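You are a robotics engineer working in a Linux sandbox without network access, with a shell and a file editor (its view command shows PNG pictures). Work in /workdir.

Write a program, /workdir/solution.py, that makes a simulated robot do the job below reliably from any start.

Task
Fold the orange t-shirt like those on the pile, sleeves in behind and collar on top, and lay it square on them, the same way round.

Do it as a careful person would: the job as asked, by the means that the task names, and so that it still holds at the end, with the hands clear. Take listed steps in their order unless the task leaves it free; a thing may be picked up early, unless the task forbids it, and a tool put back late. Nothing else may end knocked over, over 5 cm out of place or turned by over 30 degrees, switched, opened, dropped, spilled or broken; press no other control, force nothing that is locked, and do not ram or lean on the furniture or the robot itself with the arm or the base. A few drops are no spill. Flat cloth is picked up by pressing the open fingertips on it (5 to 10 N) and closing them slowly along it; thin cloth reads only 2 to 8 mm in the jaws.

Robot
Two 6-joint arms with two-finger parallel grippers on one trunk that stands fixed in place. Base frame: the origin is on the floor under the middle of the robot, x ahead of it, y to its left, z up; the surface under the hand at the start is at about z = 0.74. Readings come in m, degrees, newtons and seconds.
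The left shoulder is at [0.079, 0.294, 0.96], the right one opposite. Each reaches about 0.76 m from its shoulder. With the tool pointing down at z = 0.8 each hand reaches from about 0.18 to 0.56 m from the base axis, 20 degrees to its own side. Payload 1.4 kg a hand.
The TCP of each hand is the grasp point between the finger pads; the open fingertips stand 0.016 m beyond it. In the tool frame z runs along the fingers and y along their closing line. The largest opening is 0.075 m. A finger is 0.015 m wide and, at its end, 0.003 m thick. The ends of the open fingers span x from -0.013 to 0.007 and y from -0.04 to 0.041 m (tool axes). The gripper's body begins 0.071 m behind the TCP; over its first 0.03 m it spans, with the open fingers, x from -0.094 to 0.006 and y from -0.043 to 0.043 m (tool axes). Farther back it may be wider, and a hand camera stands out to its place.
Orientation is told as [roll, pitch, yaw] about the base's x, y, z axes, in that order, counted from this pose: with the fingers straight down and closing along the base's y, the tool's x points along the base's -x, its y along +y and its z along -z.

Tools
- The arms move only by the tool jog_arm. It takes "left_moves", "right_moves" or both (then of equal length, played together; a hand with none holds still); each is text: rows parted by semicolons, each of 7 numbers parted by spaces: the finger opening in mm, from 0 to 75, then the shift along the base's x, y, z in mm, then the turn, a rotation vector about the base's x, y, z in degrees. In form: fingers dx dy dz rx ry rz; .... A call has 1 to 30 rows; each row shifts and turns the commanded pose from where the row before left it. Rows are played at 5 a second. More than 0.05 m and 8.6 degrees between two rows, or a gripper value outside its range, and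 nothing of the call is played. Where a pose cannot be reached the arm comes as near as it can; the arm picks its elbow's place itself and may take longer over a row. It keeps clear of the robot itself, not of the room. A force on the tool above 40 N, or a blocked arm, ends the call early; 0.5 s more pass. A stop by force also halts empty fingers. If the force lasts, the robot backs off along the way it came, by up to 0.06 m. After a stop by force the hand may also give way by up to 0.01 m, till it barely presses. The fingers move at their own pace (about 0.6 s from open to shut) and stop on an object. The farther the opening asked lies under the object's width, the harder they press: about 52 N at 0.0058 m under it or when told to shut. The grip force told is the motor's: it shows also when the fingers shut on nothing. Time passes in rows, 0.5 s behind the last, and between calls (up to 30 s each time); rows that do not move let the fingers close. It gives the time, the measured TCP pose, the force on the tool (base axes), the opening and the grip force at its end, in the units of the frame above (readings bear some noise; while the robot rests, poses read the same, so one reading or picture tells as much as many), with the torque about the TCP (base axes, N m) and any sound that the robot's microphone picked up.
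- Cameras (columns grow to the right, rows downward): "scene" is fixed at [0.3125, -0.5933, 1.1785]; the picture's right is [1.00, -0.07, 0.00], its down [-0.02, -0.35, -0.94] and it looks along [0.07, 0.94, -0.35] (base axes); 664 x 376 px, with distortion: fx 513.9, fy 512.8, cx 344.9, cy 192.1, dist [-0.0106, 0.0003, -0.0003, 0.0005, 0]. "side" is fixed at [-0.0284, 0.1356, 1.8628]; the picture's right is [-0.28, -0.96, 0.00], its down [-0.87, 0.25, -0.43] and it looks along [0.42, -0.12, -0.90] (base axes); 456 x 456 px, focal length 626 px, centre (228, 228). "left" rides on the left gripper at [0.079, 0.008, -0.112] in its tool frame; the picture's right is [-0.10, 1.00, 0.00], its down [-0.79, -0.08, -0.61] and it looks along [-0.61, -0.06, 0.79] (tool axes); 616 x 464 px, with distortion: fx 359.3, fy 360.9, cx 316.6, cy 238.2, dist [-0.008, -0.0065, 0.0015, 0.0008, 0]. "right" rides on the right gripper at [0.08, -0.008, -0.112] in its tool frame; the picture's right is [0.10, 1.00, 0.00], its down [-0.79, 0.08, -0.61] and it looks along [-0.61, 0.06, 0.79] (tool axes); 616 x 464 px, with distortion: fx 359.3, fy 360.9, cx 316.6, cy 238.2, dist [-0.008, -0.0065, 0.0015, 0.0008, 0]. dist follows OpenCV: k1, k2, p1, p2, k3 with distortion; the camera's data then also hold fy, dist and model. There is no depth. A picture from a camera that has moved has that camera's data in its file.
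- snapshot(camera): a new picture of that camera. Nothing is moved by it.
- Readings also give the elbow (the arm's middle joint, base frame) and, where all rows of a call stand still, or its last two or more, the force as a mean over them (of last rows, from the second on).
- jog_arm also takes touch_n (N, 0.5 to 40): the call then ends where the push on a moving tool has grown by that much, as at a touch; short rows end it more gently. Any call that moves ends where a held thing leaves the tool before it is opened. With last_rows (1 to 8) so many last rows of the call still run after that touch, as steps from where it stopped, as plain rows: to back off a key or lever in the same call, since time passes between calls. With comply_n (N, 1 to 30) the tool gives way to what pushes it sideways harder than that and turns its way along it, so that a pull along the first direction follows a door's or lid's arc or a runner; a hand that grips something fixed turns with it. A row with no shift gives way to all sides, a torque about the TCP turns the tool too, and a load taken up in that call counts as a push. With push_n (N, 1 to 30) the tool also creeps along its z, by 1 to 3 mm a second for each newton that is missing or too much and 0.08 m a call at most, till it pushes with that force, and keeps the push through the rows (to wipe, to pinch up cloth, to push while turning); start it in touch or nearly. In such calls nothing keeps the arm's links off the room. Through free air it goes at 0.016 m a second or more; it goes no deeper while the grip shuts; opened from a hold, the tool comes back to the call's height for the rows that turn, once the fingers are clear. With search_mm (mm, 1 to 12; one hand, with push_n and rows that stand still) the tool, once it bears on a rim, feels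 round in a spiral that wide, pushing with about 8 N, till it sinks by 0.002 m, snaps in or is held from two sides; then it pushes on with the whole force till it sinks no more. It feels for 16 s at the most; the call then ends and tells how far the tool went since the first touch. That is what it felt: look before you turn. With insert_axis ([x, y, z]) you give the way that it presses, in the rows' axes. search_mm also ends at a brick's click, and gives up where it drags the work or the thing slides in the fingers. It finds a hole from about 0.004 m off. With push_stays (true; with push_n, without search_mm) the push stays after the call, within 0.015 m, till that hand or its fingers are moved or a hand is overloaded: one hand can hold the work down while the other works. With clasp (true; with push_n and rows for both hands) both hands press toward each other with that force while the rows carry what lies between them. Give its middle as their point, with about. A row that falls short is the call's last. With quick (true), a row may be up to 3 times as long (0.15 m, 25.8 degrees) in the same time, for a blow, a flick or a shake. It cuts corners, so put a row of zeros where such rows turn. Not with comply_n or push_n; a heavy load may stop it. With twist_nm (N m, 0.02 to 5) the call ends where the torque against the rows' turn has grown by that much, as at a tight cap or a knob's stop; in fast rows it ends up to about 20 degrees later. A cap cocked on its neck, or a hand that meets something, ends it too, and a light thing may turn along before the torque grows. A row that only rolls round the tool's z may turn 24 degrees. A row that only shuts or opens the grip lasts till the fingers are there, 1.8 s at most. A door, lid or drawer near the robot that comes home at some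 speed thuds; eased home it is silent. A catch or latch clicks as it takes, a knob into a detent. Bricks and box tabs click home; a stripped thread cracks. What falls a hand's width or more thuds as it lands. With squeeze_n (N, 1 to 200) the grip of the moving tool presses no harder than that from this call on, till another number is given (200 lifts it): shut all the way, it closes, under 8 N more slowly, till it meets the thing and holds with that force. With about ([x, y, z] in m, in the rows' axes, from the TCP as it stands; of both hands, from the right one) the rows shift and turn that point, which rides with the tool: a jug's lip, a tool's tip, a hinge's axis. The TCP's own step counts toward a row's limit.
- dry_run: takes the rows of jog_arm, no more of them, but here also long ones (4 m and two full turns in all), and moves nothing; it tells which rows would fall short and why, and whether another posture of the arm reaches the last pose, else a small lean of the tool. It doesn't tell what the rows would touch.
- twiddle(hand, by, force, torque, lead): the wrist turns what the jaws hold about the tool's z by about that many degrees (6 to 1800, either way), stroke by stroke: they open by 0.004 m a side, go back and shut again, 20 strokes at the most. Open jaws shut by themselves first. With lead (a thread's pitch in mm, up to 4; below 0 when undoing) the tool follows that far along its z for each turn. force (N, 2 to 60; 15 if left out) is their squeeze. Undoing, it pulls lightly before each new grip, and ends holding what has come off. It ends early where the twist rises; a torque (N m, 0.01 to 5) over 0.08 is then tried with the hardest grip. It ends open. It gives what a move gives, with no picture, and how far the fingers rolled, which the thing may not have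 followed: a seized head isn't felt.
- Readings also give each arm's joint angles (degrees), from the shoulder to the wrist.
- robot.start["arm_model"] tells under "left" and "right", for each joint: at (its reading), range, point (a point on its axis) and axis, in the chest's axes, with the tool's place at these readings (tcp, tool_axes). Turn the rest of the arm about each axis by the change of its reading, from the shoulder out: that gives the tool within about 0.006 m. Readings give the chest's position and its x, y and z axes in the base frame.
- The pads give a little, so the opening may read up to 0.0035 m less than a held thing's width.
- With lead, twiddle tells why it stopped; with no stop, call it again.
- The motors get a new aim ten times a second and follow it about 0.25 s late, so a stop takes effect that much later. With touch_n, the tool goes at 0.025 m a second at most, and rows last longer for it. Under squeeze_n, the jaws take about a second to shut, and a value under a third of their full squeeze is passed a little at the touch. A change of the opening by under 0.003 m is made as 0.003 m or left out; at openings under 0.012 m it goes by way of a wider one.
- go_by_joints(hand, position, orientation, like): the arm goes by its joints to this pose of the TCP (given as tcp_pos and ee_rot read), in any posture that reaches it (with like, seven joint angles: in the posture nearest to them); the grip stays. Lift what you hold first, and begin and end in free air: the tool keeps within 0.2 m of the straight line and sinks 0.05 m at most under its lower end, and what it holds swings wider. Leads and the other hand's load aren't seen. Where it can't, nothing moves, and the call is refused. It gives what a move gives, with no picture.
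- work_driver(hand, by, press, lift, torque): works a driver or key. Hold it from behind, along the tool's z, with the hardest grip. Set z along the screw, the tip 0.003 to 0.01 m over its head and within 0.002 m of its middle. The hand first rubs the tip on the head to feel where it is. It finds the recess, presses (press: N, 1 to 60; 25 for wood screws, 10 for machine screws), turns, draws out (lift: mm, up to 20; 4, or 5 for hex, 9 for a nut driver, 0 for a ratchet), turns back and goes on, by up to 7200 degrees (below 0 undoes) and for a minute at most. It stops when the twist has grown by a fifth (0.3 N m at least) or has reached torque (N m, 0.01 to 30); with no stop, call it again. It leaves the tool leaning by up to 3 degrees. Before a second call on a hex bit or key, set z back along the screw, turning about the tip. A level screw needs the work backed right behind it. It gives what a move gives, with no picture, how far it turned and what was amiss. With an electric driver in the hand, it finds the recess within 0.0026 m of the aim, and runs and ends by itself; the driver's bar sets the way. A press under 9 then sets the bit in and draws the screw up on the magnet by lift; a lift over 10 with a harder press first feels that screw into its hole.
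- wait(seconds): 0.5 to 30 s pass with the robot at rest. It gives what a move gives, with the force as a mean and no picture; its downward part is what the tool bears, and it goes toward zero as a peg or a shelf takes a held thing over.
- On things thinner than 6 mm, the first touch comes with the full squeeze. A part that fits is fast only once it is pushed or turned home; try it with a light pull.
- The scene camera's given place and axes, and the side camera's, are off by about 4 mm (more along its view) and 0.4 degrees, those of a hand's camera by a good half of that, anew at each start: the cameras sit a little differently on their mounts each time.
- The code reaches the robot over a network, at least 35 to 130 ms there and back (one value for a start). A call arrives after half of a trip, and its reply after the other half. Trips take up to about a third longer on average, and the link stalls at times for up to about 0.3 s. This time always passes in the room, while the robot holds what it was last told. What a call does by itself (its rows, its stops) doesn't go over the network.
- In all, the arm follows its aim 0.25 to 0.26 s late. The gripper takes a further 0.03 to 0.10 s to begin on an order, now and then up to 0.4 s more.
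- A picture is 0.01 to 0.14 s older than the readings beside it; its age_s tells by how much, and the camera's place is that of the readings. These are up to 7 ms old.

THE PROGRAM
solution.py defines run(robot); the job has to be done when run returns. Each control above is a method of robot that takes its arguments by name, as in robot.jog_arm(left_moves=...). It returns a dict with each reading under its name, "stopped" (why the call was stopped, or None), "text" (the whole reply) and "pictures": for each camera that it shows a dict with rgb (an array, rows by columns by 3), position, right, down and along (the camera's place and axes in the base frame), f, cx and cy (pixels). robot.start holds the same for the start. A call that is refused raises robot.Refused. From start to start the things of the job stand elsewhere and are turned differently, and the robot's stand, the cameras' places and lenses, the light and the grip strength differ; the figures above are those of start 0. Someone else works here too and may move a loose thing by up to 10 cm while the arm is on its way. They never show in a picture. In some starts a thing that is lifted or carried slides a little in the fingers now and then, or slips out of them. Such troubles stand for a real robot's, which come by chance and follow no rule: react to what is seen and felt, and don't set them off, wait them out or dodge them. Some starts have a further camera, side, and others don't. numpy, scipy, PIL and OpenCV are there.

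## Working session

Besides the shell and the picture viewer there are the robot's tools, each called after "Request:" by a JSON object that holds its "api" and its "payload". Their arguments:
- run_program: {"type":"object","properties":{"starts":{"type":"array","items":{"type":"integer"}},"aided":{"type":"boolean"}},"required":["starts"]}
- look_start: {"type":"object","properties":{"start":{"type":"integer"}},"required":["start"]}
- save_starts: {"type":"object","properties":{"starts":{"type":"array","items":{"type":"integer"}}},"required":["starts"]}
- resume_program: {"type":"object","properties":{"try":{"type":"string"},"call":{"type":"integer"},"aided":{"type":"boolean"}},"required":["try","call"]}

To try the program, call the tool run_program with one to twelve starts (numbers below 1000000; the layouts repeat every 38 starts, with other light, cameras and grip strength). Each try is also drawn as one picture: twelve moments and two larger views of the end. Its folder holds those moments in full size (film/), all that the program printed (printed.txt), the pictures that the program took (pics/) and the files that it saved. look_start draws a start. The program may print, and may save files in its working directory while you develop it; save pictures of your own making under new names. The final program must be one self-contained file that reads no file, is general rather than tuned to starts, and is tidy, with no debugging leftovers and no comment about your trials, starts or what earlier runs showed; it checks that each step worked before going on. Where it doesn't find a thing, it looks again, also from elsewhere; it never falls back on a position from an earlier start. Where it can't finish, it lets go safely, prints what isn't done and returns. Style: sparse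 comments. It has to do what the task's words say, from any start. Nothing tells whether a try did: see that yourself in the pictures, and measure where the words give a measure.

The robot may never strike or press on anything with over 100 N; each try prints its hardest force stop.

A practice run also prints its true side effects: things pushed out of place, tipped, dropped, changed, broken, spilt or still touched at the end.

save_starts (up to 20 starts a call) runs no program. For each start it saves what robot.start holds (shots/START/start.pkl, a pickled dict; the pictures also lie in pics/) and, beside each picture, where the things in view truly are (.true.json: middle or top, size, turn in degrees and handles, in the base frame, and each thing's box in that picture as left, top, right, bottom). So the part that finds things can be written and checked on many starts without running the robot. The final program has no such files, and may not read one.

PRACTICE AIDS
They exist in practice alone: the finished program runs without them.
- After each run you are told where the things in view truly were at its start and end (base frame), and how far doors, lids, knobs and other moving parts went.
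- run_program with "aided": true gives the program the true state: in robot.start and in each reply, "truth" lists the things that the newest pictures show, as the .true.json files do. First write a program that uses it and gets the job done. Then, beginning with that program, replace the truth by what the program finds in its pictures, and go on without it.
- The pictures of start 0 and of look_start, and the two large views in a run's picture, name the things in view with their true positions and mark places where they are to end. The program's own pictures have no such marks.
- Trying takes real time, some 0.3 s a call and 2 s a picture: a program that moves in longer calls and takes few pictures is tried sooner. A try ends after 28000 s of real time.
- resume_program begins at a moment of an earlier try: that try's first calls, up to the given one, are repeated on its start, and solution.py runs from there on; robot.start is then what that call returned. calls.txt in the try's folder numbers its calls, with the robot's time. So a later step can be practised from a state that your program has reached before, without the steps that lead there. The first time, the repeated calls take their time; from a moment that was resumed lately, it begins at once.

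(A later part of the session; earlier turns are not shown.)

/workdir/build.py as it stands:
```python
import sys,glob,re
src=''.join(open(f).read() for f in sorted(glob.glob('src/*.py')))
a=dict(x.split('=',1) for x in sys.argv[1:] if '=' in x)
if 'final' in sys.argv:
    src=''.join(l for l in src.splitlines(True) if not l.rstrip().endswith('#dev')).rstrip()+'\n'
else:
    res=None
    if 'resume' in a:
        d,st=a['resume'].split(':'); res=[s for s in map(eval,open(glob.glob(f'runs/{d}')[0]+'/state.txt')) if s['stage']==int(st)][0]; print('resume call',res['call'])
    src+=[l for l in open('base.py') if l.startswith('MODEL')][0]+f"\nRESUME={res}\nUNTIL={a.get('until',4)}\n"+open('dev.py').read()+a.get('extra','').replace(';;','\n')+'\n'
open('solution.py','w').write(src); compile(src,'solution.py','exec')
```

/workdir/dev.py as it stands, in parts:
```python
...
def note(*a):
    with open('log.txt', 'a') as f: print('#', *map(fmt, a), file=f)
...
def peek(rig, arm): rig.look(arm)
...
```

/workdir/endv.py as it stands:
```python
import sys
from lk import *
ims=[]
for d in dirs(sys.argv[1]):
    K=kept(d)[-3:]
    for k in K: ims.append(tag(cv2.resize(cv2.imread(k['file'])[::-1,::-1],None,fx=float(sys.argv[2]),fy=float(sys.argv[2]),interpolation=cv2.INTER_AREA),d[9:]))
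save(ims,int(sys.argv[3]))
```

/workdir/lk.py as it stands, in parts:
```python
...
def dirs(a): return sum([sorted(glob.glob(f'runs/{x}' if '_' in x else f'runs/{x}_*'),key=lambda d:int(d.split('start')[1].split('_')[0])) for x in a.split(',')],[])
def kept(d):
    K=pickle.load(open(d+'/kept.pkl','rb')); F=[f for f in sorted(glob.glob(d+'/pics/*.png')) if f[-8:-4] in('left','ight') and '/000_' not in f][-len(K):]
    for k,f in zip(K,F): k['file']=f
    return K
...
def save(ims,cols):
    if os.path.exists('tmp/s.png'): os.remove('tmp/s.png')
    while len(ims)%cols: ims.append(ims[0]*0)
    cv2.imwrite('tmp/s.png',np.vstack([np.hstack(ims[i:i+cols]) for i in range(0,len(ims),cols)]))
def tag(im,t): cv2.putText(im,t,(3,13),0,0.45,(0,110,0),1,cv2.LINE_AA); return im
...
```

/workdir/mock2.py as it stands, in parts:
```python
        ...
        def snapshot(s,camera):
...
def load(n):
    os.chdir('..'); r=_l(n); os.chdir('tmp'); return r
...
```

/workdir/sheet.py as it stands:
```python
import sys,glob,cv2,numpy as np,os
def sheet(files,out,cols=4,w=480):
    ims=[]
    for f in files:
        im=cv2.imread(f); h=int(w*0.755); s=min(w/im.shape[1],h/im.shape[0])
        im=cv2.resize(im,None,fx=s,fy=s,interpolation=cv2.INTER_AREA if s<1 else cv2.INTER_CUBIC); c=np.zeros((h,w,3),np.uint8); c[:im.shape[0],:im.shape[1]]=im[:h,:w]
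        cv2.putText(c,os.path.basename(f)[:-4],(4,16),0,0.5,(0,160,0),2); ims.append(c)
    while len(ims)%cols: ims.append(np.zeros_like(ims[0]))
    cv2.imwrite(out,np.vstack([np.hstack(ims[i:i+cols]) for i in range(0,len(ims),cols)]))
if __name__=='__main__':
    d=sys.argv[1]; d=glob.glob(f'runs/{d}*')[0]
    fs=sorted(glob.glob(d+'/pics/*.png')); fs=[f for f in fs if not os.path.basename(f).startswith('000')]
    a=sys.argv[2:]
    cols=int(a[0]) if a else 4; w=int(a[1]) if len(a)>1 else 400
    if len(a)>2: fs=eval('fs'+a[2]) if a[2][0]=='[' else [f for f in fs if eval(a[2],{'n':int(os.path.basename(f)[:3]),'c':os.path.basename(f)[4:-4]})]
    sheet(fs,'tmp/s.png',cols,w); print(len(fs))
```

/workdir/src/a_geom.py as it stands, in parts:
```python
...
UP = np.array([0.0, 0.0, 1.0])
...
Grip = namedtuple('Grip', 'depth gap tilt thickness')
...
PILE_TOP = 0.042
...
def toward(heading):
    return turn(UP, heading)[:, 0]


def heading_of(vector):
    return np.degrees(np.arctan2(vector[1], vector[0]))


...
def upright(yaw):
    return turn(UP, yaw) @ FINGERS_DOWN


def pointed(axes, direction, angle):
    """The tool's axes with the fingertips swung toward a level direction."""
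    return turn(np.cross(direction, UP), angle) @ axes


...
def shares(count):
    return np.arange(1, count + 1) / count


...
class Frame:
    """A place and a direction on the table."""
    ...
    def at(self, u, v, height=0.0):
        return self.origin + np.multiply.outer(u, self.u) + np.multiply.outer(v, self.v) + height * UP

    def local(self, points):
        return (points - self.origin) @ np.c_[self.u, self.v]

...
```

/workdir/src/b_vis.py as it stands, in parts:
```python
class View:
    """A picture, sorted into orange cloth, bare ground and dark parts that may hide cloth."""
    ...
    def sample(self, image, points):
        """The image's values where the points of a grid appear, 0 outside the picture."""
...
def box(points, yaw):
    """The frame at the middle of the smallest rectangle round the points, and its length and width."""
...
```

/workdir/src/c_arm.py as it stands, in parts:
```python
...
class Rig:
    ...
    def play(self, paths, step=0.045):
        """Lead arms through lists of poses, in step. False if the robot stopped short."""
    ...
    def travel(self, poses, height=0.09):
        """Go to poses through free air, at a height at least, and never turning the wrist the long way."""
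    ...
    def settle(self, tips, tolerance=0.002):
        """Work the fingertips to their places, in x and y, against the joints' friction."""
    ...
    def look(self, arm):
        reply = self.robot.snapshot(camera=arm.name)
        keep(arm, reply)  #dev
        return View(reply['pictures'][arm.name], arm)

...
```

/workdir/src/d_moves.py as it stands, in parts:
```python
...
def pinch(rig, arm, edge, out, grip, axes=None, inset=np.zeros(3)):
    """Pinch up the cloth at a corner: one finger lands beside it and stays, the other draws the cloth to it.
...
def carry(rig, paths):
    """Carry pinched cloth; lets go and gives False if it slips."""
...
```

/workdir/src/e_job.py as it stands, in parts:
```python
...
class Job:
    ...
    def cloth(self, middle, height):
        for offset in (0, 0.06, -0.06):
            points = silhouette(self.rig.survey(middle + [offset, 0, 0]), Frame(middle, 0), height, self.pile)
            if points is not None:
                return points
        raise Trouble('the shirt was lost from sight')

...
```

Request:
{"api": "run_program", "payload": {"starts": [0,1,2,3,7,9,10,11,14,20,34,35], "aided": true}}

```text
start 0: the program ran to its end; ended at 253 s after 154 calls; force stops 0; side effects: none; picture: runs/033_start0/film.png
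truly, at the start (base frame, m): orange t-shirt middle [0.538, 0.072, 0.742], its own corners (two of the hem, then the upper outer ends) [[0.327, -0.12, 0.742], [0.289, 0.211, 0.742], [0.624, 0.335, 0.743], [0.68, -0.166, 0.743]], the middle of its top edge [0.74, 0.094, 0.742], 100% lying open; folded orange t-shirt middle [0.42, -0.393, 0.771], turned -118.0 degrees; folded orange t-shirt middle [0.428, -0.39, 0.75], turned -120.0 degrees
truly, at the end (base frame, m): orange t-shirt middle [0.411, -0.462, 0.783], its own corners (two of the hem, then the upper outer ends) [[0.495, -0.409, 0.8], [0.512, -0.446, 0.772], [0.427, -0.413, 0.796], [0.442, -0.466, 0.793]], the middle of its top edge [0.498, -0.42, 0.798], 26% lying open; folded orange t-shirt middle [0.4, -0.376, 0.771], turned -128.0 degrees; folded orange t-shirt middle [0.421, -0.388, 0.75], turned -124.0 degrees

start 1: the program ran to its end; ended at 283 s after 165 calls; force stops 0; side effects: none; picture: runs/033_start1/film.png
truly, at the start (base frame, m): orange t-shirt middle [0.514, 0.113, 0.742], its own corners (two of the hem, then the upper outer ends) [[0.315, -0.091, 0.742], [0.257, 0.237, 0.742], [0.584, 0.382, 0.743], [0.671, -0.116, 0.743]], the middle of its top edge [0.714, 0.148, 0.742], 100% lying open; folded orange t-shirt middle [0.421, -0.3, 0.771], turned -105.0 degrees; folded orange t-shirt middle [0.431, -0.3, 0.75], turned -108.0 degrees
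truly, at the end (base frame, m): orange t-shirt middle [0.435, -0.321, 0.79], its own corners (two of the hem, then the upper outer ends) [[0.526, -0.348, 0.779], [0.497, -0.392, 0.782], [0.475, -0.31, 0.789], [0.449, -0.353, 0.791]], the middle of its top edge [0.514, -0.387, 0.775], 28% lying open; folded orange t-shirt middle [0.392, -0.322, 0.771], turned -133.0 degrees; folded orange t-shirt middle [0.423, -0.309, 0.75], turned -120.0 degrees

start 2: the program ran to its end; ended at 254 s after 159 calls; force stops 0; side effects: none; picture: runs/033_start2/film.png
truly, at the start (base frame, m): orange t-shirt middle [0.523, -0.023, 0.742], its own corners (two of the hem, then the upper outer ends) [[0.297, -0.196, 0.742], [0.287, 0.137, 0.742], [0.63, 0.233, 0.743], [0.645, -0.272, 0.743]], the middle of its top edge [0.726, -0.017, 0.742], 100% lying open; folded orange t-shirt middle [0.468, -0.493, 0.771], turned -95.0 degrees; folded orange t-shirt middle [0.478, -0.494, 0.75], turned -98.0 degrees
truly, at the end (base frame, m): orange t-shirt middle [0.497, -0.508, 0.776], its own corners (two of the hem, then the upper outer ends) [[0.587, -0.533, 0.754], [0.576, -0.572, 0.75], [0.519, -0.496, 0.774], [0.517, -0.527, 0.786]], the middle of its top edge [0.576, -0.558, 0.748], 28% lying open; folded orange t-shirt middle [0.379, -0.496, 0.771], turned -123.0 degrees; folded orange t-shirt middle [0.422, -0.505, 0.75], turned -123.0 degrees

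start 3: the program ran to its end; ended at 294 s after 181 calls; force stops 0; side effects: none; picture: runs/033_start3/film.png
truly, at the start (base frame, m): orange t-shirt middle [0.431, -0.034, 0.742], its own corners (two of the hem, then the upper outer ends) [[0.189, -0.185, 0.742], [0.211, 0.147, 0.742], [0.563, 0.21, 0.743], [0.528, -0.294, 0.743]], the middle of its top edge [0.633, -0.048, 0.742], 100% lying open; folded orange t-shirt middle [0.403, -0.506, 0.771], turned -88.0 degrees; folded orange t-shirt middle [0.413, -0.502, 0.75], turned -91.0 degrees
truly, at the end (base frame, m): orange t-shirt middle [0.389, -0.483, 0.787], its own corners (two of the hem, then the upper outer ends) [[0.498, -0.431, 0.788], [0.492, -0.505, 0.79], [0.402, -0.453, 0.787], [0.395, -0.485, 0.792]], the middle of its top edge [0.483, -0.471, 0.787], 31% lying open; folded orange t-shirt middle [0.412, -0.503, 0.75], turned -90.0 degrees

start 7: the program ran to its end; ended at 240 s after 151 calls; force stops 0; side effects: none; picture: runs/033_start7/film.png
truly, at the start (base frame, m): orange t-shirt middle [0.523, -0.089, 0.742], its own corners (two of the hem, then the upper outer ends) [[0.347, -0.314, 0.742], [0.254, 0.006, 0.742], [0.563, 0.185, 0.743], [0.703, -0.3, 0.743]], the middle of its top edge [0.718, -0.033, 0.742], 100% lying open; folded orange t-shirt middle [0.501, -0.569, 0.771], turned -75.0 degrees; folded orange t-shirt middle [0.511, -0.557, 0.75], turned -77.0 degrees
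truly, at the end (base frame, m): orange t-shirt middle [0.526, -0.581, 0.79], its own corners (two of the hem, then the upper outer ends) [[0.626, -0.565, 0.754], [0.624, -0.601, 0.767], [0.54, -0.552, 0.79], [0.556, -0.609, 0.795]], the middle of its top edge [0.619, -0.593, 0.77], 26% lying open; folded orange t-shirt middle [0.471, -0.592, 0.771], turned -86.0 degrees; folded orange t-shirt middle [0.501, -0.569, 0.75], turned -83.0 degrees

start 9: the program ran to its end; ended at 241 s after 152 calls; force stops 0; side effects: none; picture: runs/033_start9/film.png
truly, at the start (base frame, m): orange t-shirt middle [0.513, -0.02, 0.742], its own corners (two of the hem, then the upper outer ends) [[0.257, -0.146, 0.742], [0.312, 0.183, 0.742], [0.668, 0.21, 0.743], [0.584, -0.288, 0.743]], the middle of its top edge [0.713, -0.054, 0.742], 100% lying open; folded orange t-shirt middle [0.421, -0.48, 0.771], turned -71.0 degrees; folded orange t-shirt middle [0.429, -0.47, 0.75], turned -74.0 degrees
truly, at the end (base frame, m): orange t-shirt middle [0.545, -0.169, 0.753], its own corners (two of the hem, then the upper outer ends) [[0.449, -0.109, 0.751], [0.497, -0.071, 0.749], [0.525, -0.172, 0.75], [0.55, -0.221, 0.745]], the middle of its top edge [0.499, -0.099, 0.746], 30% lying open; folded orange t-shirt middle [0.421, -0.48, 0.771], turned -71.0 degrees; folded orange t-shirt middle [0.429, -0.47, 0.75], turned -74.0 degrees

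start 10: the program ran to its end; ended at 251 s after 152 calls; force stops 0; side effects: none; picture: runs/033_start10/film.png
truly, at the start (base frame, m): orange t-shirt middle [0.503, -0.06, 0.742], its own corners (two of the hem, then the upper outer ends) [[0.246, -0.184, 0.742], [0.304, 0.144, 0.742], [0.66, 0.169, 0.743], [0.572, -0.329, 0.743]], the middle of its top edge [0.703, -0.095, 0.742], 100% lying open
truly, at the end (base frame, m): orange t-shirt middle [0.469, -0.507, 0.793], its own corners (two of the hem, then the upper outer ends) [[0.563, -0.444, 0.794], [0.577, -0.491, 0.792], [0.474, -0.478, 0.786], [0.441, -0.491, 0.786]], the middle of its top edge [0.558, -0.477, 0.79], 31% lying open; folded orange t-shirt middle [0.494, -0.496, 0.771], turned -69.0 degrees; folded orange t-shirt middle [0.499, -0.492, 0.75], turned -69.0 degrees

start 11: the program ran to its end; ended at 238 s after 146 calls; force stops 0; side effects: none; picture: runs/033_start11/film.png
truly, at the start (base frame, m): orange t-shirt middle [0.531, 0.111, 0.742], its own corners (two of the hem, then the upper outer ends) [[0.354, -0.113, 0.742], [0.263, 0.207, 0.742], [0.572, 0.385, 0.743], [0.71, -0.1, 0.743]], the middle of its top edge [0.726, 0.167, 0.742], 100% lying open
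truly, at the end (base frame, m): orange t-shirt middle [0.664, -0.264, 0.753], its own corners (two of the hem, then the upper outer ends) [[0.685, -0.168, 0.751], [0.729, -0.178, 0.76], [0.693, -0.257, 0.747], [0.663, -0.257, 0.745]], the middle of its top edge [0.726, -0.186, 0.764], 29% lying open; folded orange t-shirt middle [0.474, -0.379, 0.771], turned -112.0 degrees; folded orange t-shirt middle [0.483, -0.375, 0.75], turned -114.0 degrees

start 14: the program ran to its end; ended at 288 s after 179 calls; force stops 0; side effects: none; picture: runs/033_start14/film.png
truly, at the start (base frame, m): orange t-shirt middle [0.456, -0.115, 0.742], its own corners (two of the hem, then the upper outer ends) [[0.226, -0.283, 0.742], [0.223, 0.05, 0.742], [0.569, 0.138, 0.743], [0.573, -0.366, 0.743]], the middle of its top edge [0.659, -0.114, 0.742], 100% lying open; folded orange t-shirt middle [0.435, -0.554, 0.771], turned -66.0 degrees; folded orange t-shirt middle [0.442, -0.547, 0.75], turned -69.0 degrees
truly, at the end (base frame, m): orange t-shirt middle [0.541, -0.261, 0.751], its own corners (two of the hem, then the upper outer ends) [[0.618, -0.183, 0.755], [0.651, -0.246, 0.749], [0.549, -0.258, 0.745], [0.536, -0.251, 0.745]], the middle of its top edge [0.622, -0.211, 0.746], 31% lying open; folded orange t-shirt middle [0.435, -0.554, 0.771], turned -66.0 degrees; folded orange t-shirt middle [0.442, -0.547, 0.75], turned -69.0 degrees
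Stopped, because the folded shirt could not be brought beside the pile. Not done: laying it on the pile

start 20: the program ran to its end; ended at 253 s after 155 calls; force stops 0; side effects: none; picture: runs/033_start20/film.png
truly, at the start (base frame, m): orange t-shirt middle [0.457, -0.118, 0.742], its own corners (two of the hem, then the upper outer ends) [[0.2, -0.242, 0.742], [0.258, 0.086, 0.742], [0.614, 0.111, 0.743], [0.527, -0.386, 0.743]], the middle of its top edge [0.657, -0.153, 0.742], 100% lying open; folded orange t-shirt middle [0.416, -0.551, 0.771], turned -102.0 degrees; folded orange t-shirt middle [0.426, -0.553, 0.75], turned -105.0 degrees
truly, at the end (base frame, m): orange t-shirt middle [0.437, -0.544, 0.78], its own corners (two of the hem, then the upper outer ends) [[0.559, -0.56, 0.751], [0.525, -0.613, 0.753], [0.459, -0.526, 0.788], [0.431, -0.508, 0.789]], the middle of its top edge [0.513, -0.576, 0.767], 31% lying open; folded orange t-shirt middle [0.363, -0.565, 0.771], turned -122.0 degrees; folded orange t-shirt middle [0.392, -0.56, 0.75], turned -119.0 degrees

start 34: the program ran to its end; ended at 235 s after 143 calls; force stops 0; side effects: none; picture: runs/033_start34/film.png
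truly, at the start (base frame, m): orange t-shirt middle [0.522, -0.023, 0.742], its own corners (two of the hem, then the upper outer ends) [[0.311, -0.215, 0.742], [0.273, 0.116, 0.742], [0.608, 0.24, 0.743], [0.664, -0.261, 0.743]], the middle of its top edge [0.724, -0.001, 0.742], 100% lying open
truly, at the end (base frame, m): orange t-shirt middle [0.523, -0.229, 0.752], its own corners (two of the hem, then the upper outer ends) [[0.597, -0.165, 0.751], [0.63, -0.208, 0.749], [0.529, -0.214, 0.752], [0.51, -0.224, 0.755]], the middle of its top edge [0.599, -0.158, 0.754], 30% lying open; folded orange t-shirt middle [0.503, -0.531, 0.771], turned -56.0 degrees; folded orange t-shirt middle [0.507, -0.526, 0.75], turned -59.0 degrees

start 35: the program ran to its end; ended at 260 s after 164 calls; force stops 0; side effects: none; picture: runs/033_start35/film.png
truly, at the start (base frame, m): orange t-shirt middle [0.441, 0.021, 0.742], its own corners (two of the hem, then the upper outer ends) [[0.221, -0.16, 0.742], [0.199, 0.173, 0.742], [0.539, 0.281, 0.743], [0.572, -0.223, 0.743]], the middle of its top edge [0.643, 0.034, 0.742], 100% lying open; folded orange t-shirt middle [0.351, -0.38, 0.771], turned -62.0 degrees; folded orange t-shirt middle [0.357, -0.375, 0.75], turned -64.0 degrees
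truly, at the end (base frame, m): orange t-shirt middle [0.479, -0.056, 0.752], its own corners (two of the hem, then the upper outer ends) [[0.404, 0.041, 0.75], [0.449, 0.059, 0.755], [0.469, -0.055, 0.745], [0.496, -0.07, 0.753]], the middle of its top edge [0.451, 0.037, 0.753], 29% lying open; folded orange t-shirt middle [0.351, -0.38, 0.771], turned -62.0 degrees; folded orange t-shirt middle [0.357, -0.375, 0.75], turned -64.0 degrees
```

```bash
cd /workdir; for s in 2 9 11 14 34 35; do echo == $s; grep '^#' runs/033_start$s/log.txt | sed -n '/STAGE 3/,$p' | grep -v 'STAGE\|END' | cut -c3-110; done; grep -h 'strip\|None\|MISS\|SLIP' runs/033_start*/log.txt | grep -v STOP | cut -c3-60 | tr '\n' ';'
```

```text
== 2
pile <0.474 -0.507 -3.5> 0.993 err [  7.1 -13.7   1.5]
plan 1.352 <0.554 -0.208 48.5>
packet <0.416 -0.035 30.0> [0.216 0.201] [0.022 18.500] err [21.4 14.8  4.9]
packet <0.408 -0.053 44.5> [0.213 0.202] [0.009 4.000] err [24.   5.8  3.8]
packet <0.518 -0.217 39.5> [0.254 0.212] [0.037 5.000] err [-2.  -4.5 -0.5]
corner right [0.523 -0.344 0.740] [0.513 -0.346 0.740]
== 9
pile <0.425 -0.467 19.0> 0.972 err [ 8.3 10.7  0. ]
plan 0.317 <0.536 -0.178 47.0>
packet <0.361 -0.024 12.0> [0.240 0.226] [0.047 35.000] err [-11.7  17.1 -68.9]
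packet <0.398 -0.026 45.5> [0.216 0.210] [0.024 1.500] err [  3.1  11.1 -75.5]
packet <0.516 -0.168 41.5> [0.255 0.221] [0.023 4.000] err [ 16.7  24.1 -81.8]
corner right [0.443 -0.303 0.740] None
== 11
pile <0.477 -0.383 -21.4> 0.979 err [ 4.1 -2.2  0.6]
plan 2.189 <0.493 -0.073 70.6>
packet <0.397 -0.031 75.1> [0.206 0.200] [0.020 4.500] err [ 7.7  3.4 10. ]
packet <0.460 -0.076 73.1> [0.237 0.223] [0.033 2.000] err [-10.8   8.    6.7]
corner right [0.539 -0.177 0.740] [0.540 -0.178 0.740]
UNREACHABLE right [0.687 -0.359 0.804]
UNREACHABLE right [0.690 -0.377 0.804]
UNREACHABLE right [0.690 -0.395 0.804]
UNREACHABLE right [0.687 -0.413 0.804]
UNREACHABLE right [0.680 -0.431 0.804]
STOP ['right hand out of reach, approached as far as the arm canrow 15 (row 15: the arm is stretched; short 
SLIP
== 14
pile <0.441 -0.556 25.5> 0.976 err [ 5.1 -4.1  1.5]
plan 0.128 <0.552 -0.266 29.5>
packet <0.411 -0.035 44.0> [0.212 0.211] [0.018 9.000] err [16.2 -1.1  2. ]
packet <0.402 -0.039 32.0> [0.210 0.215] [0.011 2.500] err [15.7  0.9  1.1]
packet <0.522 -0.271 25.5> [0.252 0.220] [0.031 6.500] err [-10.8  -6.4  -4.9]
packet <0.526 -0.273 25.5> [0.258 0.216] [0.027 0.000] err [-13.3  -6.5  -5.4]
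packet <0.529 -0.273 29.0> [0.256 0.218] [0.024 3.500] err [-13.4  -5.3  -2.4]
packet <0.530 -0.271 28.0> [0.256 0.219] [0.022 1.000] err [-12.3  -3.9  -3.4]
packet <0.531 -0.272 28.0> [0.256 0.216] [0.023 0.000] err [-13.8  -4.6  -3.7]
packet <0.533 -0.273 33.0> [0.255 0.218] [0.021 5.000] err [-13.4  -5.5   1.3]
== 34
pile <0.499 -0.538 35.6> 0.972 err [-7.7 -3.4  1.6]
plan 0.194 <0.547 -0.232 39.6>
packet <0.408 -0.040 26.0> [0.220 0.216] [0.013 14.000] err [14.5  5.7 -5.2]
packet <0.406 -0.051 36.1> [0.220 0.215] [0.006 3.500] err [16.  -1.1 -7.4]
packet <0.515 -0.236 30.6> [0.262 0.221] [0.033 5.500] err [-11.1   0.3 -12.5]
corner right [0.417 -0.360 0.740] None
== 35
pile <0.349 -0.379 28.7> 0.983 err [-1.2  1.3  0.7]
plan 0.053 <0.475 -0.053 24.7>
packet <0.334 -0.022 14.0> [0.240 0.224] [0.071 15.500] err [  8.5  21.  -81.3]
packet <0.355 -0.014 14.5> [0.197 0.218] [0.022 0.500] err [ 14.6  -0.  -80.8]
packet <0.369 -0.058 20.7> [0.245 0.222] [0.032 4.000] err [  6.3  20.9 -82.5]
packet <0.453 -0.052 20.7> [0.247 0.219] [0.022 0.000] err [ 11.   23.6 -86.1]
corner right [0.374 -0.201 0.740] None
strip <0.436 -0.007 -3.0> [0.425 0.187];strip <0.313 -0.003 -6.5> [0.212 0.206];strip <0.445 0.081 -2.5> [0.426 0.187];strip <0.446 0.030 -1.0> [0.417 0.186];strip <0.323 0.027 -7.5> [0.213 0.199];strip <0.446 -0.017 -0.5> [0.424 0.187];strip <0.336 -0.021 -5.0> [0.208 0.217];strip <0.441 0.006 0.0> [0.429 0.184];strip <0.323 -0.001 -4.0> [0.208 0.202];SLIP;strip <0.448 -0.023 -0.5> [0.430 0.190];strip <0.338 -0.024 -5.0> [0.210 0.217];strip <0.444 0.001 4.0> [0.431 0.172];strip <0.330 -0.018 8.0> [0.211 0.193];strip <0.447 -0.021 0.0> [0.427 0.184];strip <0.325 -0.028 -4.5> [0.208 0.226];strip <0.449 -0.027 0.0> [0.419 0.186];strip <0.324 -0.029 -4.0> [0.207 0.219];strip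 <0.439 -0.008 0.5> [0.431 0.187];strip <0.327 -0.021 0.0> [0.210 0.225];corner right [0.417 -0.360 0.740] None;SLIP;strip <0.437 -0.003 -7.0> [0.428 0.178];strip <0.322 0.016 -10.5> [0.218 0.192];corner right [0.374 -0.201 0.740] None;strip <0.435 -0.012 -4.5> [0.424 0.168];strip <0.326 0.000 -4.0> [0.211 0.189];strip <0.438 -0.004 -7.5> [0.426 0.206];strip <0.333 0.019 -16.5> [0.212 0.223];corner right [0.443 -0.303 0.740] None;
```

```bash
cd /workdir; ls runs | sed 's/_start/ /' | awk '{a[$1]=a[$1]" "$2} END{for(k in a) print k":"a[k]}' | sort | tr '\n' ';'; python3 endv.py 033_start3,033_start10,033_start2,033_start7 0.5 4 >/dev/null; cat sheets.py
```

```text
002: 1;005: 8;006: 12;007: 12;008: 17;009: 12;010: 12 16 5;012: 12 126 50 88;013: 12 126 164 202 50 88;014: 12 126 164 202 50 88;015: 12 126 164 202 50 88;016: 12 126 164 202 50 88;017: 12;018: 0 1 33 37 6 8;019: 1;020: 1;021: 1;022: 1;023: 1;024: 33;025: 1;026: 33;027: 1;028: 1;029: 33;030: 0 1 14 17 20 27 3 33 35 37 6 8;031: 0 1 14 17 22 27 3 33 35 6 7 8;032: 0 14 27 3 33 35 6 8;033: 0 1 10 11 14 2 20 3 34 35 7 9;import sys,glob,os
from sheet import sheet
a=sys.argv[1:]
ds=sorted(glob.glob('runs/*'))[-int(a[0]):] if len(a[0])<3 else [glob.glob(f'runs/{x}*')[0] for x in a[0].split(',')]
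fs=[]
for d in ds:
    f=sorted(glob.glob(d+'/pics/*.png')); f=[x for x in f if not os.path.basename(x).startswith('000')]
    if len(a)>3: f=eval('f'+a[3]) if a[3][0]=='[' else [x for x in f if eval(a[3],{'n':int(os.path.basename(x)[:3]),'c':os.path.basename(x)[4:-4]})]
    print(d,len(f)); fs+=f
if os.path.exists('tmp/s.png'): os.remove('tmp/s.png')
sheet(fs,'tmp/s.png',int(a[1]),int(a[2]))
```

```bash
cd /workdir; for s in 2 7 0 10 3; do echo == $s; grep -v '^#' runs/033_start$s/log.txt | grep ' tow ' | tail -6| cut -d' ' -f1,3- | cut -c1-130; done; cat > t4.py <<'E'
from lk import *
ims=[]
for d in dirs(sys.argv[1]):
    K=kept(d)[-6:]
    for k in K[1:4]:
        ims.append(tag(cv2.resize(cv2.imread(k['file'])[::-1,::-1],None,fx=0.55,fy=0.55,interpolation=cv2.INTER_AREA),d[9:]))
    for k in K[:4]: print(d[9:],k['n'],[(t['centre'][:2],t.get('yaw')) for t in k['truth'] if 'own_corners' not in t])
save(ims,3)
E
python3 t4.py 033_start2,033_start7,033_start10,033_start3
```

```text
== 2
146 pinch tow r [0.523 -0.320 0.718] err [ 4 -4 23] [ 16  -1 -10] F [ 1 -3  6] w 0.0039
147 pinch tow r [0.518 -0.318 0.740] err [2 0 3] [ 16  -1 -10] F [ 7 -2  2] w 0.0039
148 carry tow r [0.499 -0.570 0.804] err [ 6 -5 -9] [ 33 -20 -28] F [ 5 -5 -1] w 0.0031
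149 carry tow r [0.383 -0.576 0.796] err [ 8  8 -5] [ 22   0 -53] F [ 4 -3 -1] w 0.0028
150 settle tow r [0.374 -0.584 0.796] err [ 7 10 -5] [ 22   1 -54] F [0 1 0] w 0.0028
152 tow stack r [0.350 -0.602 0.886] err [  6  -2 -15] [  1  -1 -52] F [ 2 -1 -1] w 0.0258
== 7
138 pinch tow r [0.567 -0.266 0.718] err [10 -5 29] [ 16 -17  10] F [ 5 -3 10] w 0.0059
139 pinch tow r [0.565 -0.267 0.740] err [10 -1  9] [ 16 -17  11] F [ 7 -1  4] w 0.0035
140 carry tow r [0.463 -0.644 0.798] err [17 14  2] [ 25 -21 -32] F [ 7 -4  1] w 0.0032
141 carry tow r [0.452 -0.660 0.796] err [15 13  3] [ 21 -20 -32] F [ 8 -6  2] w 0.0032
142 settle tow r [0.437 -0.674 0.796] err [16 13  3] [ 21 -20 -33] F [1 2 2] w 0.0032
144 tow stack r [0.421 -0.699 0.886] err [  2  -4 -11] [ -5 -21 -31] F [ 1 -1  1] w 0.0259
== 0
141 pinch tow r [0.542 -0.177 0.718] err [ 8 -6 26] [16 -6 -1] F [-6 -2  7] w 0.0059
142 pinch tow r [0.543 -0.182 0.740] err [ 6 -1  5] [16 -6 -1] F [-5 -1  3] w 0.0059
143 carry tow r [0.442 -0.471 0.804] err [-3  6 -6] [ 36   2 -42] F [ 4 -3 -2] w 0.0046
144 carry tow r [0.308 -0.418 0.796] err [12 -3 -1] [ 22   0 -76] F [ 3 -1 -1] w 0.0046
145 settle tow r [0.296 -0.415 0.796] err [12 -4  1] [ 22   0 -76] F [ 2 -1 -2] w 0.0042
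147 tow stack r [0.267 -0.422 0.886] err [ 9 -6 -7] [  3  -1 -75] F [ 0 -1 -1] w 0.0262
== 10
139 carry tow r [0.453 -0.600 0.796] err [ 4 25 -2] [ 22 -10 -24] F [3 1 0] w 0.0048
140 settle tow r [0.448 -0.625 0.796] err [ 7  2 11] [ 18 -14 -25] F [-6  8 -1] w 0.0046
141 settle tow r [0.446 -0.607 0.796] err [-1 -1 -3] [ 18 -12 -24] F [ 4 -7  2] w 0.0046
142 settle tow r [0.451 -0.602 0.796] err [-7 -3 -5] [ 18 -11 -24] F [ 4 -7  1] w 0.0045
143 settle tow r [0.455 -0.599 0.796] err [-10  -5  -6] [ 18 -11 -24] F [-2 -2  0] w 0.0045
145 tow stack r [0.443 -0.627 0.886] err [ 7 -2 -6] [ -3 -14 -23] F [1 0 0] w 0.0255
== 3
168 carry tow r [0.321 -0.589 0.796] err [ 4 11 -5] [ 23   2 -47] F [ 3  0 -1] w 0.0047
169 settle tow r [0.317 -0.600 0.796] err [3 6 1] [ 22   0 -48] F [-2  4  0] w 0.0047
170 settle tow r [0.318 -0.596 0.796] err [1 2 1] [ 22   0 -47] F [ 1 -1 -1] w 0.0047
171 settle tow r [0.319 -0.593 0.796] err [0 0 0] [ 22   0 -47] F [ 2 -4  0] w 0.0047
172 settle tow r [0.320 -0.591 0.796] err [-1  0 -1] [ 22   0 -47] F [ 2 -5  0] w 0.0047
174 tow stack r [0.298 -0.612 0.886] err [ 3 -6 -9] [  2  -2 -46] F [ 1  1 -1] w 0.0257
start2 139 [([0.478, -0.494], -98.0), ([0.468, -0.493], -95.0)]
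start2 145 [([0.478, -0.494], -98.0), ([0.468, -0.493], -95.0)]
start2 151 [([0.379, -0.496], -123.0), ([0.422, -0.505], -123.0)]
start2 154 [([0.379, -0.496], -123.0), ([0.422, -0.505], -123.0)]
start7 133 []
start7 137 []
start7 143 [([0.471, -0.592], -86.0)]
start7 146 [([0.471, -0.592], -86.0), ([0.501, -0.569], -83.0)]
start10 132 [([0.499, -0.492], -68.0), ([0.492, -0.498], -66.0)]
start10 135 [([0.499, -0.492], -68.0), ([0.492, -0.498], -66.0)]
start10 144 [([0.494, -0.496], -69.0), ([0.499, -0.492], -69.0)]
start10 147 [([0.494, -0.496], -69.0), ([0.499, -0.492], -69.0)]
start3 158 [([0.413, -0.502], -91.0), ([0.403, -0.506], -88.0)]
start3 164 [([0.413, -0.502], -91.0), ([0.403, -0.506], -88.0)]
start3 173 [([0.397, -0.515], -84.0), ([0.412, -0.503], -90.0)]
start3 176 [([0.397, -0.515], -84.0), ([0.412, -0.503], -90.0)]
```

View /workdir/tmp/s.png

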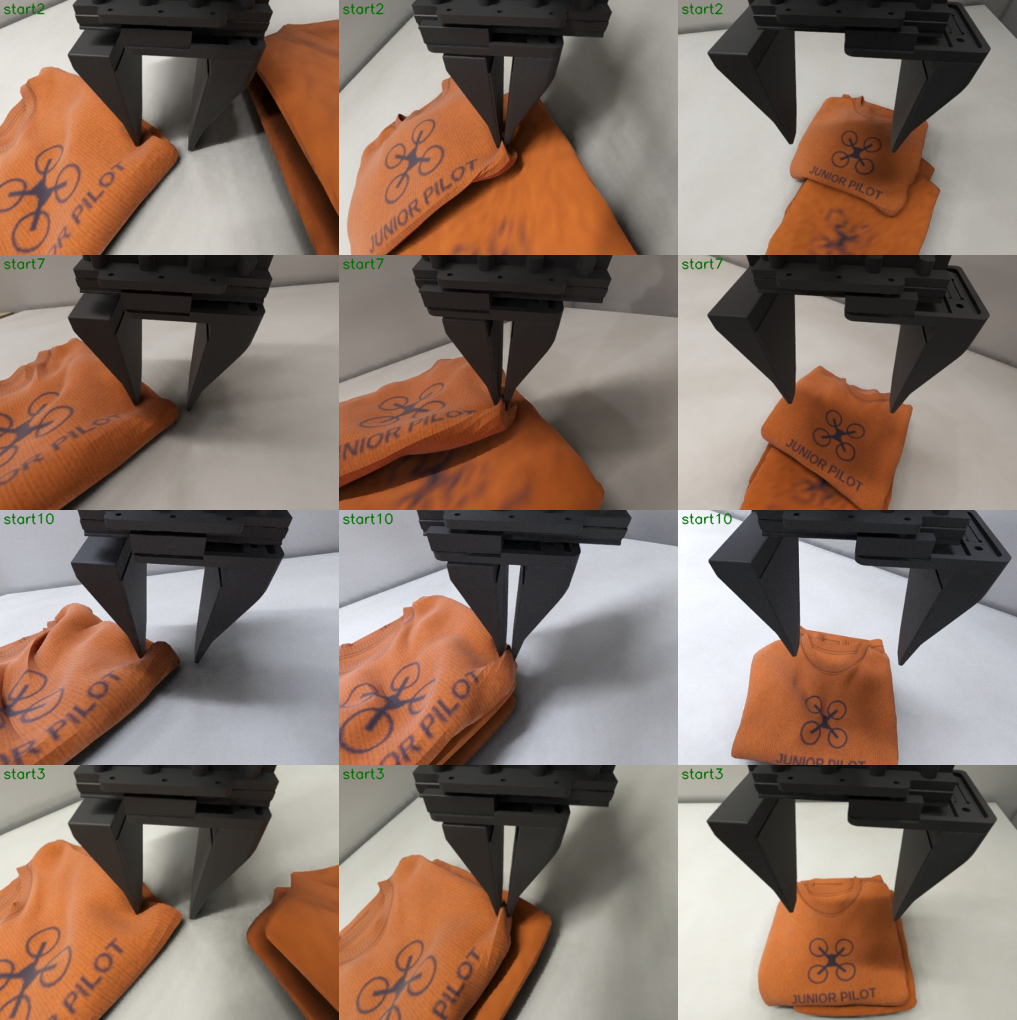

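```bash
cd /workdir; for r in 020 021 022 023 024 025 026 027 028; do d=$(ls -d runs/${r}_*); echo "== $d"; sed -n '/^def run/,$p' $d/solution.py | cut -c1-220 | head -14; done 2>/dev/null | head -120
```

```text
== runs/020_start1
def run(robot):
    try: main(robot)
    except Exception as e:
        import traceback; log(traceback.format_exc()); print('ERR',repr(e)[:200])

def hand(yaw,roll=0,pitch=0): return turn(UP,yaw)@turn([1,0,0],roll)@turn([0,-1,0],pitch)@R0
def fit(k,p,yaw,roll=0,pitch=0,need=5):
    best=None
    for a in list(np.arange(pitch,40,2.)):
        R=hand(yaw,roll,a)
        if k.slack(tcp(p,R),R)>need: return R
    for r in np.arange(0,60,2.):
        R=turn(np.cross(np.r_[p[:2]-k.base,0],UP),r)@hand(yaw,roll*max(0,1-r/20),40-r*0.8)
        if k.slack(tcp(p,R),R)>need: return R
== runs/021_start1
def run(robot):
    try: main(robot)
    except Exception as e:
        import traceback; log(traceback.format_exc()); print('ERR',repr(e)[:200])

def hand(yaw,roll=0,pitch=0): return turn(UP,yaw)@turn([1,0,0],roll)@turn([0,-1,0],pitch)@R0
def fit(k,p,yaw,roll=0,pitch=0,need=5):
    best=None
    for a in list(np.arange(pitch,40,2.)):
        R=hand(yaw,roll,a)
        if k.slack(tcp(p,R),R)>need: return R
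    for r in np.arange(0,60,2.):
        R=turn(np.cross(np.r_[p[:2]-k.base,0],UP),r)@hand(yaw,roll*max(0,1-r/20),40-r*0.8)
        if k.slack(tcp(p,R),R)>need: return R
== runs/022_start1
def run(robot):
    try: main(robot)
    except Exception as e:
        import traceback; log(traceback.format_exc()); print('ERR',repr(e)[:200])

def hand(yaw,roll=0,pitch=0): return turn(UP,yaw)@turn([1,0,0],roll)@turn([0,-1,0],pitch)@R0
def fit(k,p,yaw,roll=0,pitch=0,need=5):
    best=None
    for a in list(np.arange(pitch,40,2.)):
        R=hand(yaw,roll,a)
        if k.slack(tcp(p,R),R)>need: return R
    for r in np.arange(0,60,2.):
        R=turn(np.cross(np.r_[p[:2]-k.base,0],UP),r)@hand(yaw,roll*max(0,1-r/20),40-r*0.8)
        if k.slack(tcp(p,R),R)>need: return R
== runs/023_start1
def run(robot):
    try: main(robot)
    except Exception as e:
        import traceback; log(traceback.format_exc()); print('ERR',repr(e)[:200])

def hand(yaw,roll=0,pitch=0): return turn(UP,yaw)@turn([1,0,0],roll)@turn([0,-1,0],pitch)@R0
def fit(k,p,yaw,roll=0,pitch=0,need=5):
    best=None
    for a in list(np.arange(pitch,40,2.)):
        R=hand(yaw,roll,a)
        if k.slack(tcp(p,R),R)>need: return R
    for r in np.arange(0,60,2.):
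        R=turn(np.cross(np.r_[p[:2]-k.base,0],UP),r)@hand(yaw,roll*max(0,1-r/20),40-r*0.8)
        if k.slack(tcp(p,R),R)>need: return R
== runs/024_start33
def run(robot):
    try: main(robot)
    except Exception as e:
        import traceback; log(traceback.format_exc()); print('ERR',repr(e)[:200])

def hand(yaw,roll=0,pitch=0): return turn(UP,yaw)@turn([1,0,0],roll)@turn([0,-1,0],pitch)@R0
def fit(k,p,yaw,roll=0,pitch=0,need=5):
    best=None
    for a in list(np.arange(pitch,40,2.)):
        R=hand(yaw,roll,a)
        if k.slack(tcp(p,R),R)>need: return R
    for r in np.arange(0,60,2.):
        R=turn(np.cross(np.r_[p[:2]-k.base,0],UP),r)@hand(yaw,roll*max(0,1-r/20),40-r*0.8)
        if k.slack(tcp(p,R),R)>need: return R
== runs/025_start1
def run(robot):
    try: main(robot)
    except Exception as e:
        import traceback; log(traceback.format_exc()); print('ERR',repr(e)[:200])

def hand(yaw,roll=0,pitch=0): return turn(UP,yaw)@turn([1,0,0],roll)@turn([0,-1,0],pitch)@R0
def fit(k,p,yaw,roll=0,pitch=0,need=5):
    best=None
    for a in list(np.arange(pitch,40,2.)):
        R=hand(yaw,roll,a)
        if k.slack(tcp(p,R),R)>need: return R
    for r in np.arange(0,60,2.):
        R=turn(np.cross(np.r_[p[:2]-k.base,0],UP),r)@hand(yaw,roll*max(0,1-r/20),40-r*0.8)
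        if k.slack(tcp(p,R),R)>need: return R
== runs/026_start33
def run(robot):
    try: main(robot)
    except Exception as e:
        import traceback; log(traceback.format_exc()); print('ERR',repr(e)[:200])

def hand(yaw,roll=0,pitch=0): return turn(UP,yaw)@turn([1,0,0],roll)@turn([0,-1,0],pitch)@R0
def fit(k,p,yaw,roll=0,pitch=0,need=5):
    best=None
    for a in list(np.arange(pitch,40,2.)):
        R=hand(yaw,roll,a)
        if k.slack(tcp(p,R),R)>need: return R
    for r in np.arange(0,60,2.):
        R=turn(np.cross(np.r_[p[:2]-k.base,0],UP),r)@hand(yaw,roll*max(0,1-r/20),40-r*0.8)
        if k.slack(tcp(p,R),R)>need: return R
== runs/027_start1
def run(robot):
    try: main(robot)
    except Exception as e:
        import traceback; log(traceback.format_exc()); print('ERR',repr(e)[:200])

def hand(yaw,roll=0,pitch=0): return turn(UP,yaw)@turn([1,0,0],roll)@turn([0,-1,0],pitch)@R0
def fit(k,p,yaw,roll=0,pitch=0,need=5):
    best=None
    for a in list(np.arange(pitch,40,2.)):
        R=hand(yaw,roll,a)
        if k.slack(tcp(p,R),R)>need: return R
    for r in np.arange(0,60,2.):
        R=turn(np.cross(np.r_[p[:2]-k.base,0],UP),r)@hand(yaw,roll*max(0,1-r/20),40-r*0.8)
        if k.slack(tcp(p,R),R)>need: return R
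```

```bash
cd /workdir; for r in 024_start33 026_start33 028_start1; do echo "== $r"; tail -22 runs/$r/solution.py | cut -c1-200 | grep -i -n 'haul\|lift\|tow\|hang\|lay\|0\.[12][0-9]*\]' | head -6; done; for r in 022 023 024 025 026 027 028 029; do ls runs/${r}_*/pics | grep -c png; done | tr '\n' ' '; grep -h '^def ' runs/02[2-9]*/solution.py | sort | uniq -c | sort -n | head -12 | cut -c1-150
```

```text
== 024_start33
15:        b.play({h:p[a:c] for h,p in paths.items()},'arc'); b.snap('scene')
== 026_start33
15:        b.play({h:p[a:c] for h,p in paths.items()},'arc'); b.snap('scene' if c!=20 else 'left')
== 028_start1
3:        b.play({h:p[a:c] for h,p in paths.items()},'arc'); b.snap('scene' if c!=20 else 'left')
14:    b.play({h:[pose(p0+(p1-p0)*s,yaw0+(yaw1-yaw0)*s,d) for s in list(np.arange(1,n+1)/n)+[1]]},'slide')
15:    b.go('lift',step=0.02,**{h:pose(p1,yaw1,0.08)})
12 9 12 5 12 6 6 17       1 def E(a): return turn(UP,a)[:,0]
      1 def course(pc,pyaw,d=0.18,rho=0.25,ell=0.08,depth=0.028,start=-75):
      1 def fetch(b,K,pc,pyaw,d=0.18,rho=0.25,ell=0.08,start=-75,**_):
      1 def piles(b): log([(t["centre"],t.get("yaw"),t.get("corners")) for t in b.last["truth"]+b.r.snapshot(camera="scene")["truth"] ][-3:])
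      1 def rectfit(b,near,yaw):
      1 def tow(b,K,pc,pyaw,C,c,yaw,d=0.18,depth=0.028,ptip=15,lift=0.022,roll=35,zend=0.014,over=0.0,rend=20,**_):
      1 def wrap(a,m=360): return (a+m/2)%m-m/2
      2 def shove2(b,h,k,p0,p1,yaw0,yaw1,zt,force=3,w=75,step=0.008,dstep=4):
      4 def cells(c,centre,half,res,z):
      4 def corner(c,guess,out,z=Z+0.003,r=0.045):
      4 def half5(b,K,o,u,v,apex=0.75,uend=0.05,hd=0.026,th=20,zend=0.028,ang=58,tilt=5,yend=90,zs=0.022,**_):
      4 def nip(b,h,k,e,out,R,depth=0.024,gap=0.006,tip_in=5,force=7,least=0.0012,along=0.0,top=0.012):
```

```bash
cd /workdir; for s in 0 1 2 3 7 9 10 11 14 20 34 35; do python3 -c "
import pickle;d=pickle.load(open('shots/$s/start.pkl','rb'));print($s,'side' in d['pictures'],end='; ')"; done; python3 lk.py 033 6 '[-1:]' 'res=0.0015,x=(0.5,0.17),y=(0.17,-0.17),h=0.012'
```

```text
0 True; 1 True; 2 True; 3 True; 7 True; 9 True; 10 True; 11 True; 14 True; 20 True; 34 True; 35 True; 
```

View /workdir/tmp/s.png

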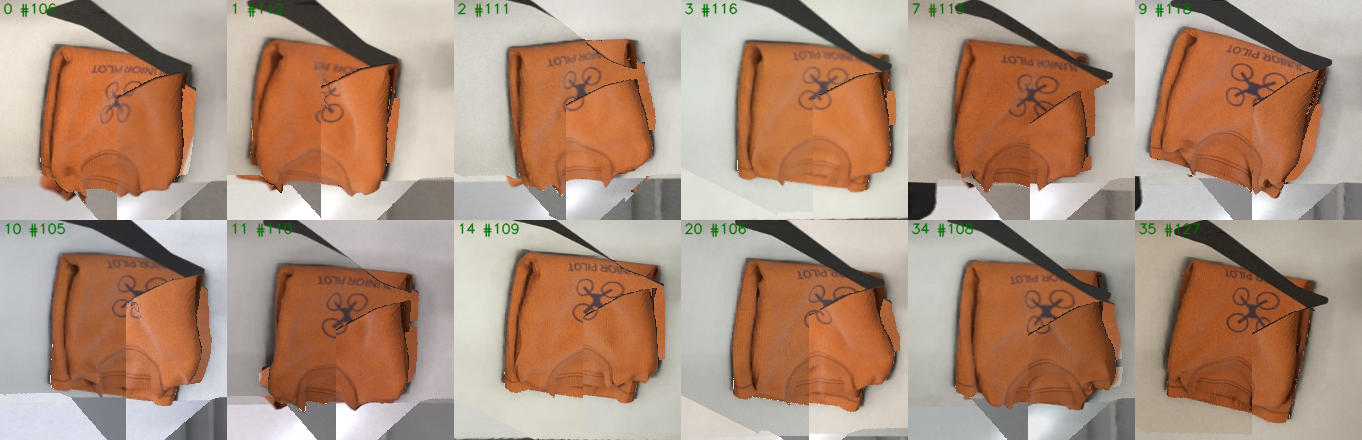

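```bash
cd /workdir; cat > x1.py <<'E'
P=dict(depth=0.028,tilt=15,hang=0.2,top=0.3,u_end=-0.088,z_end=0.014,t0=15,t1=35,t2=25)
def edge_of(self,guess,direction,thickness):
    f=Frame(guess,heading_of(direction)); u,v=np.meshgrid(np.arange(-0.05,0.05,0.001),np.arange(-0.015,0.016,0.005))
    m=self.sample(self.label,f.at(u,v,thickness/2))>0.5
    return f.at(np.median([uu[mm].max() for uu,mm in zip(u,m)]),0)
View.corner=edge_of
def watch(rig,left=True):
    rig.robot.snapshot(camera='scene')
    if left: rig.look(rig.left)
def stack(self):
    rig,arm=self.rig,self.rig.right
    p=self.packet; cloth=self.cloth(p.origin,0.012); p,size=box(cloth,p.yaw); u,v=p.local(cloth).T
    edge=p.at(u[abs(v)<0.03].min(),(v[u<-0.05].min()+v[u<-0.05].max())/2); out=-p.u; note('edge',edge,p,size)
    rig.travel({rig.left:rig.left.pose(np.array([0.33,0.25,0.92]),pointed(upright(-80),toward(-80),25),0.075)})
    held=pinch(rig,arm,edge,out,Grip(P['depth'],0.008,P['tilt'],0.022),upright(p.yaw-90))
    note('width',arm.width)
    def pose(tip,yaw,tilt,opening=0): # yaw: where the collar end lies
        ax=pointed(upright(yaw-90),toward(yaw),tilt); return arm.pose(tip,ax,opening,ax[:,0])
    for a,b in ((0,0.4),(0.4,0.7),(0.7,1)):
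        carry(rig,{arm:[pose(held+p.u*0.05*s+UP*P['top']*s,p.yaw,P['tilt']*(1-s)) for s in a+(b-a)*shares(8)]}); watch(rig)
    q=self.pile; a=arm.aim.tip; b=q.at(0.1,0,PILE_TOP+P['hang']+0.03); turn_=(q.yaw-p.yaw)%360-360
    carry(rig,{arm:[pose(a,p.yaw+turn_*s/2,0) for s in shares(14)]}); watch(rig)
    carry(rig,{arm:[pose(a+(b-a)*s,p.yaw+turn_*(1+s)/2,P['t0']*s) for s in shares(28)]}); rig.robot.snapshot(camera='side')
    L=P['hang']; path=[]
    for s in shares(26):
        u=0.1+(P['u_end']-0.1)*s; h=L*((1-s)*0.55+0.45*np.sqrt(1-s*s))
        path.append(pose(q.at(u,0,PILE_TOP+P['z_end']*s+h),q.yaw,np.interp(s,[0,0.6,1],[P['t0'],P['t1'],P['t2']])))
    carry(rig,{arm:[pose(q.at(0.1,0,PILE_TOP+L),q.yaw,P['t0'])]+path[:13]}); rig.robot.snapshot(camera='side')
    carry(rig,{arm:path[13:]}); rig.settle({arm:path[-1].tip},0.003); peek(rig,arm); rig.robot.snapshot(camera='side')
    end,way=arm.aim.tip,-q.u
    rig.play({arm:[pose(end+way*o+UP*h,q.yaw,t,w) for o,h,t,w in ((0,0,20,0.012),(0.004,0.002,20,0.022),(0.012,0.003,20,0.026),(0.022,0.004,20,0.026),(0.035,0.006,14,0.026),(0.05,0.02,8,0.026),(0.05,0.05,0,0.026),(0.03,0.09,0,0.026))]})
Job.stack=stack
E
python3 build.py resume=033_start3:3 extra="$(cat x1.py)"
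```

```text
resume call 117
```

Request:
{"api": "resume_program", "payload": {"try": "runs/033_start3", "call": 117, "aided": true}}

```text
start 3: the program ran to its end; ended at 236 s after 43 calls; force stops 0; side effects: none; picture: runs/034_start3/film.png
truly, at the start (base frame, m): orange t-shirt middle [0.431, -0.034, 0.742], its own corners (two of the hem, then the upper outer ends) [[0.189, -0.185, 0.742], [0.211, 0.147, 0.742], [0.563, 0.21, 0.743], [0.528, -0.294, 0.743]], the middle of its top edge [0.633, -0.048, 0.742], 100% lying open; folded orange t-shirt middle [0.403, -0.506, 0.771], turned -88.0 degrees; folded orange t-shirt middle [0.413, -0.502, 0.75], turned -91.0 degrees
truly, at the end (base frame, m): orange t-shirt middle [0.421, -0.499, 0.805], its own corners (two of the hem, then the upper outer ends) [[0.435, -0.432, 0.783], [0.467, -0.465, 0.783], [0.447, -0.466, 0.813], [0.444, -0.479, 0.832]], the middle of its top edge [0.509, -0.473, 0.845], 22% lying open; folded orange t-shirt middle [0.403, -0.506, 0.771], turned -88.0 degrees; folded orange t-shirt middle [0.413, -0.502, 0.75], turned -91.0 degrees
```

```bash
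cd /workdir; grep '^#' runs/034_start3/log.txt | cut -c1-120 | head; python3 sheets.py 034 5 300 '[4:]'
```

```text
# edge [0.427 -0.031 0.740] <0.325 -0.027 176.0> [0.205 0.224]
# corner right [0.427 -0.031 0.740] [0.429 -0.031 0.740]
# width 0.004
# STAGE 4 call 153 {'centre': [0.418, -0.5, 0.805], 'corners': [[0.315, -0.48, 0.803], [0.358, -0.59, 0.79], [0.519, -0.
# END {'name': 'orange t-shirt', 'centre': [0.421, -0.499, 0.805], 'corners': [[0.31, -0.49, 0.801], [0.36, -0.59, 0.792
runs/034_start3 16
```

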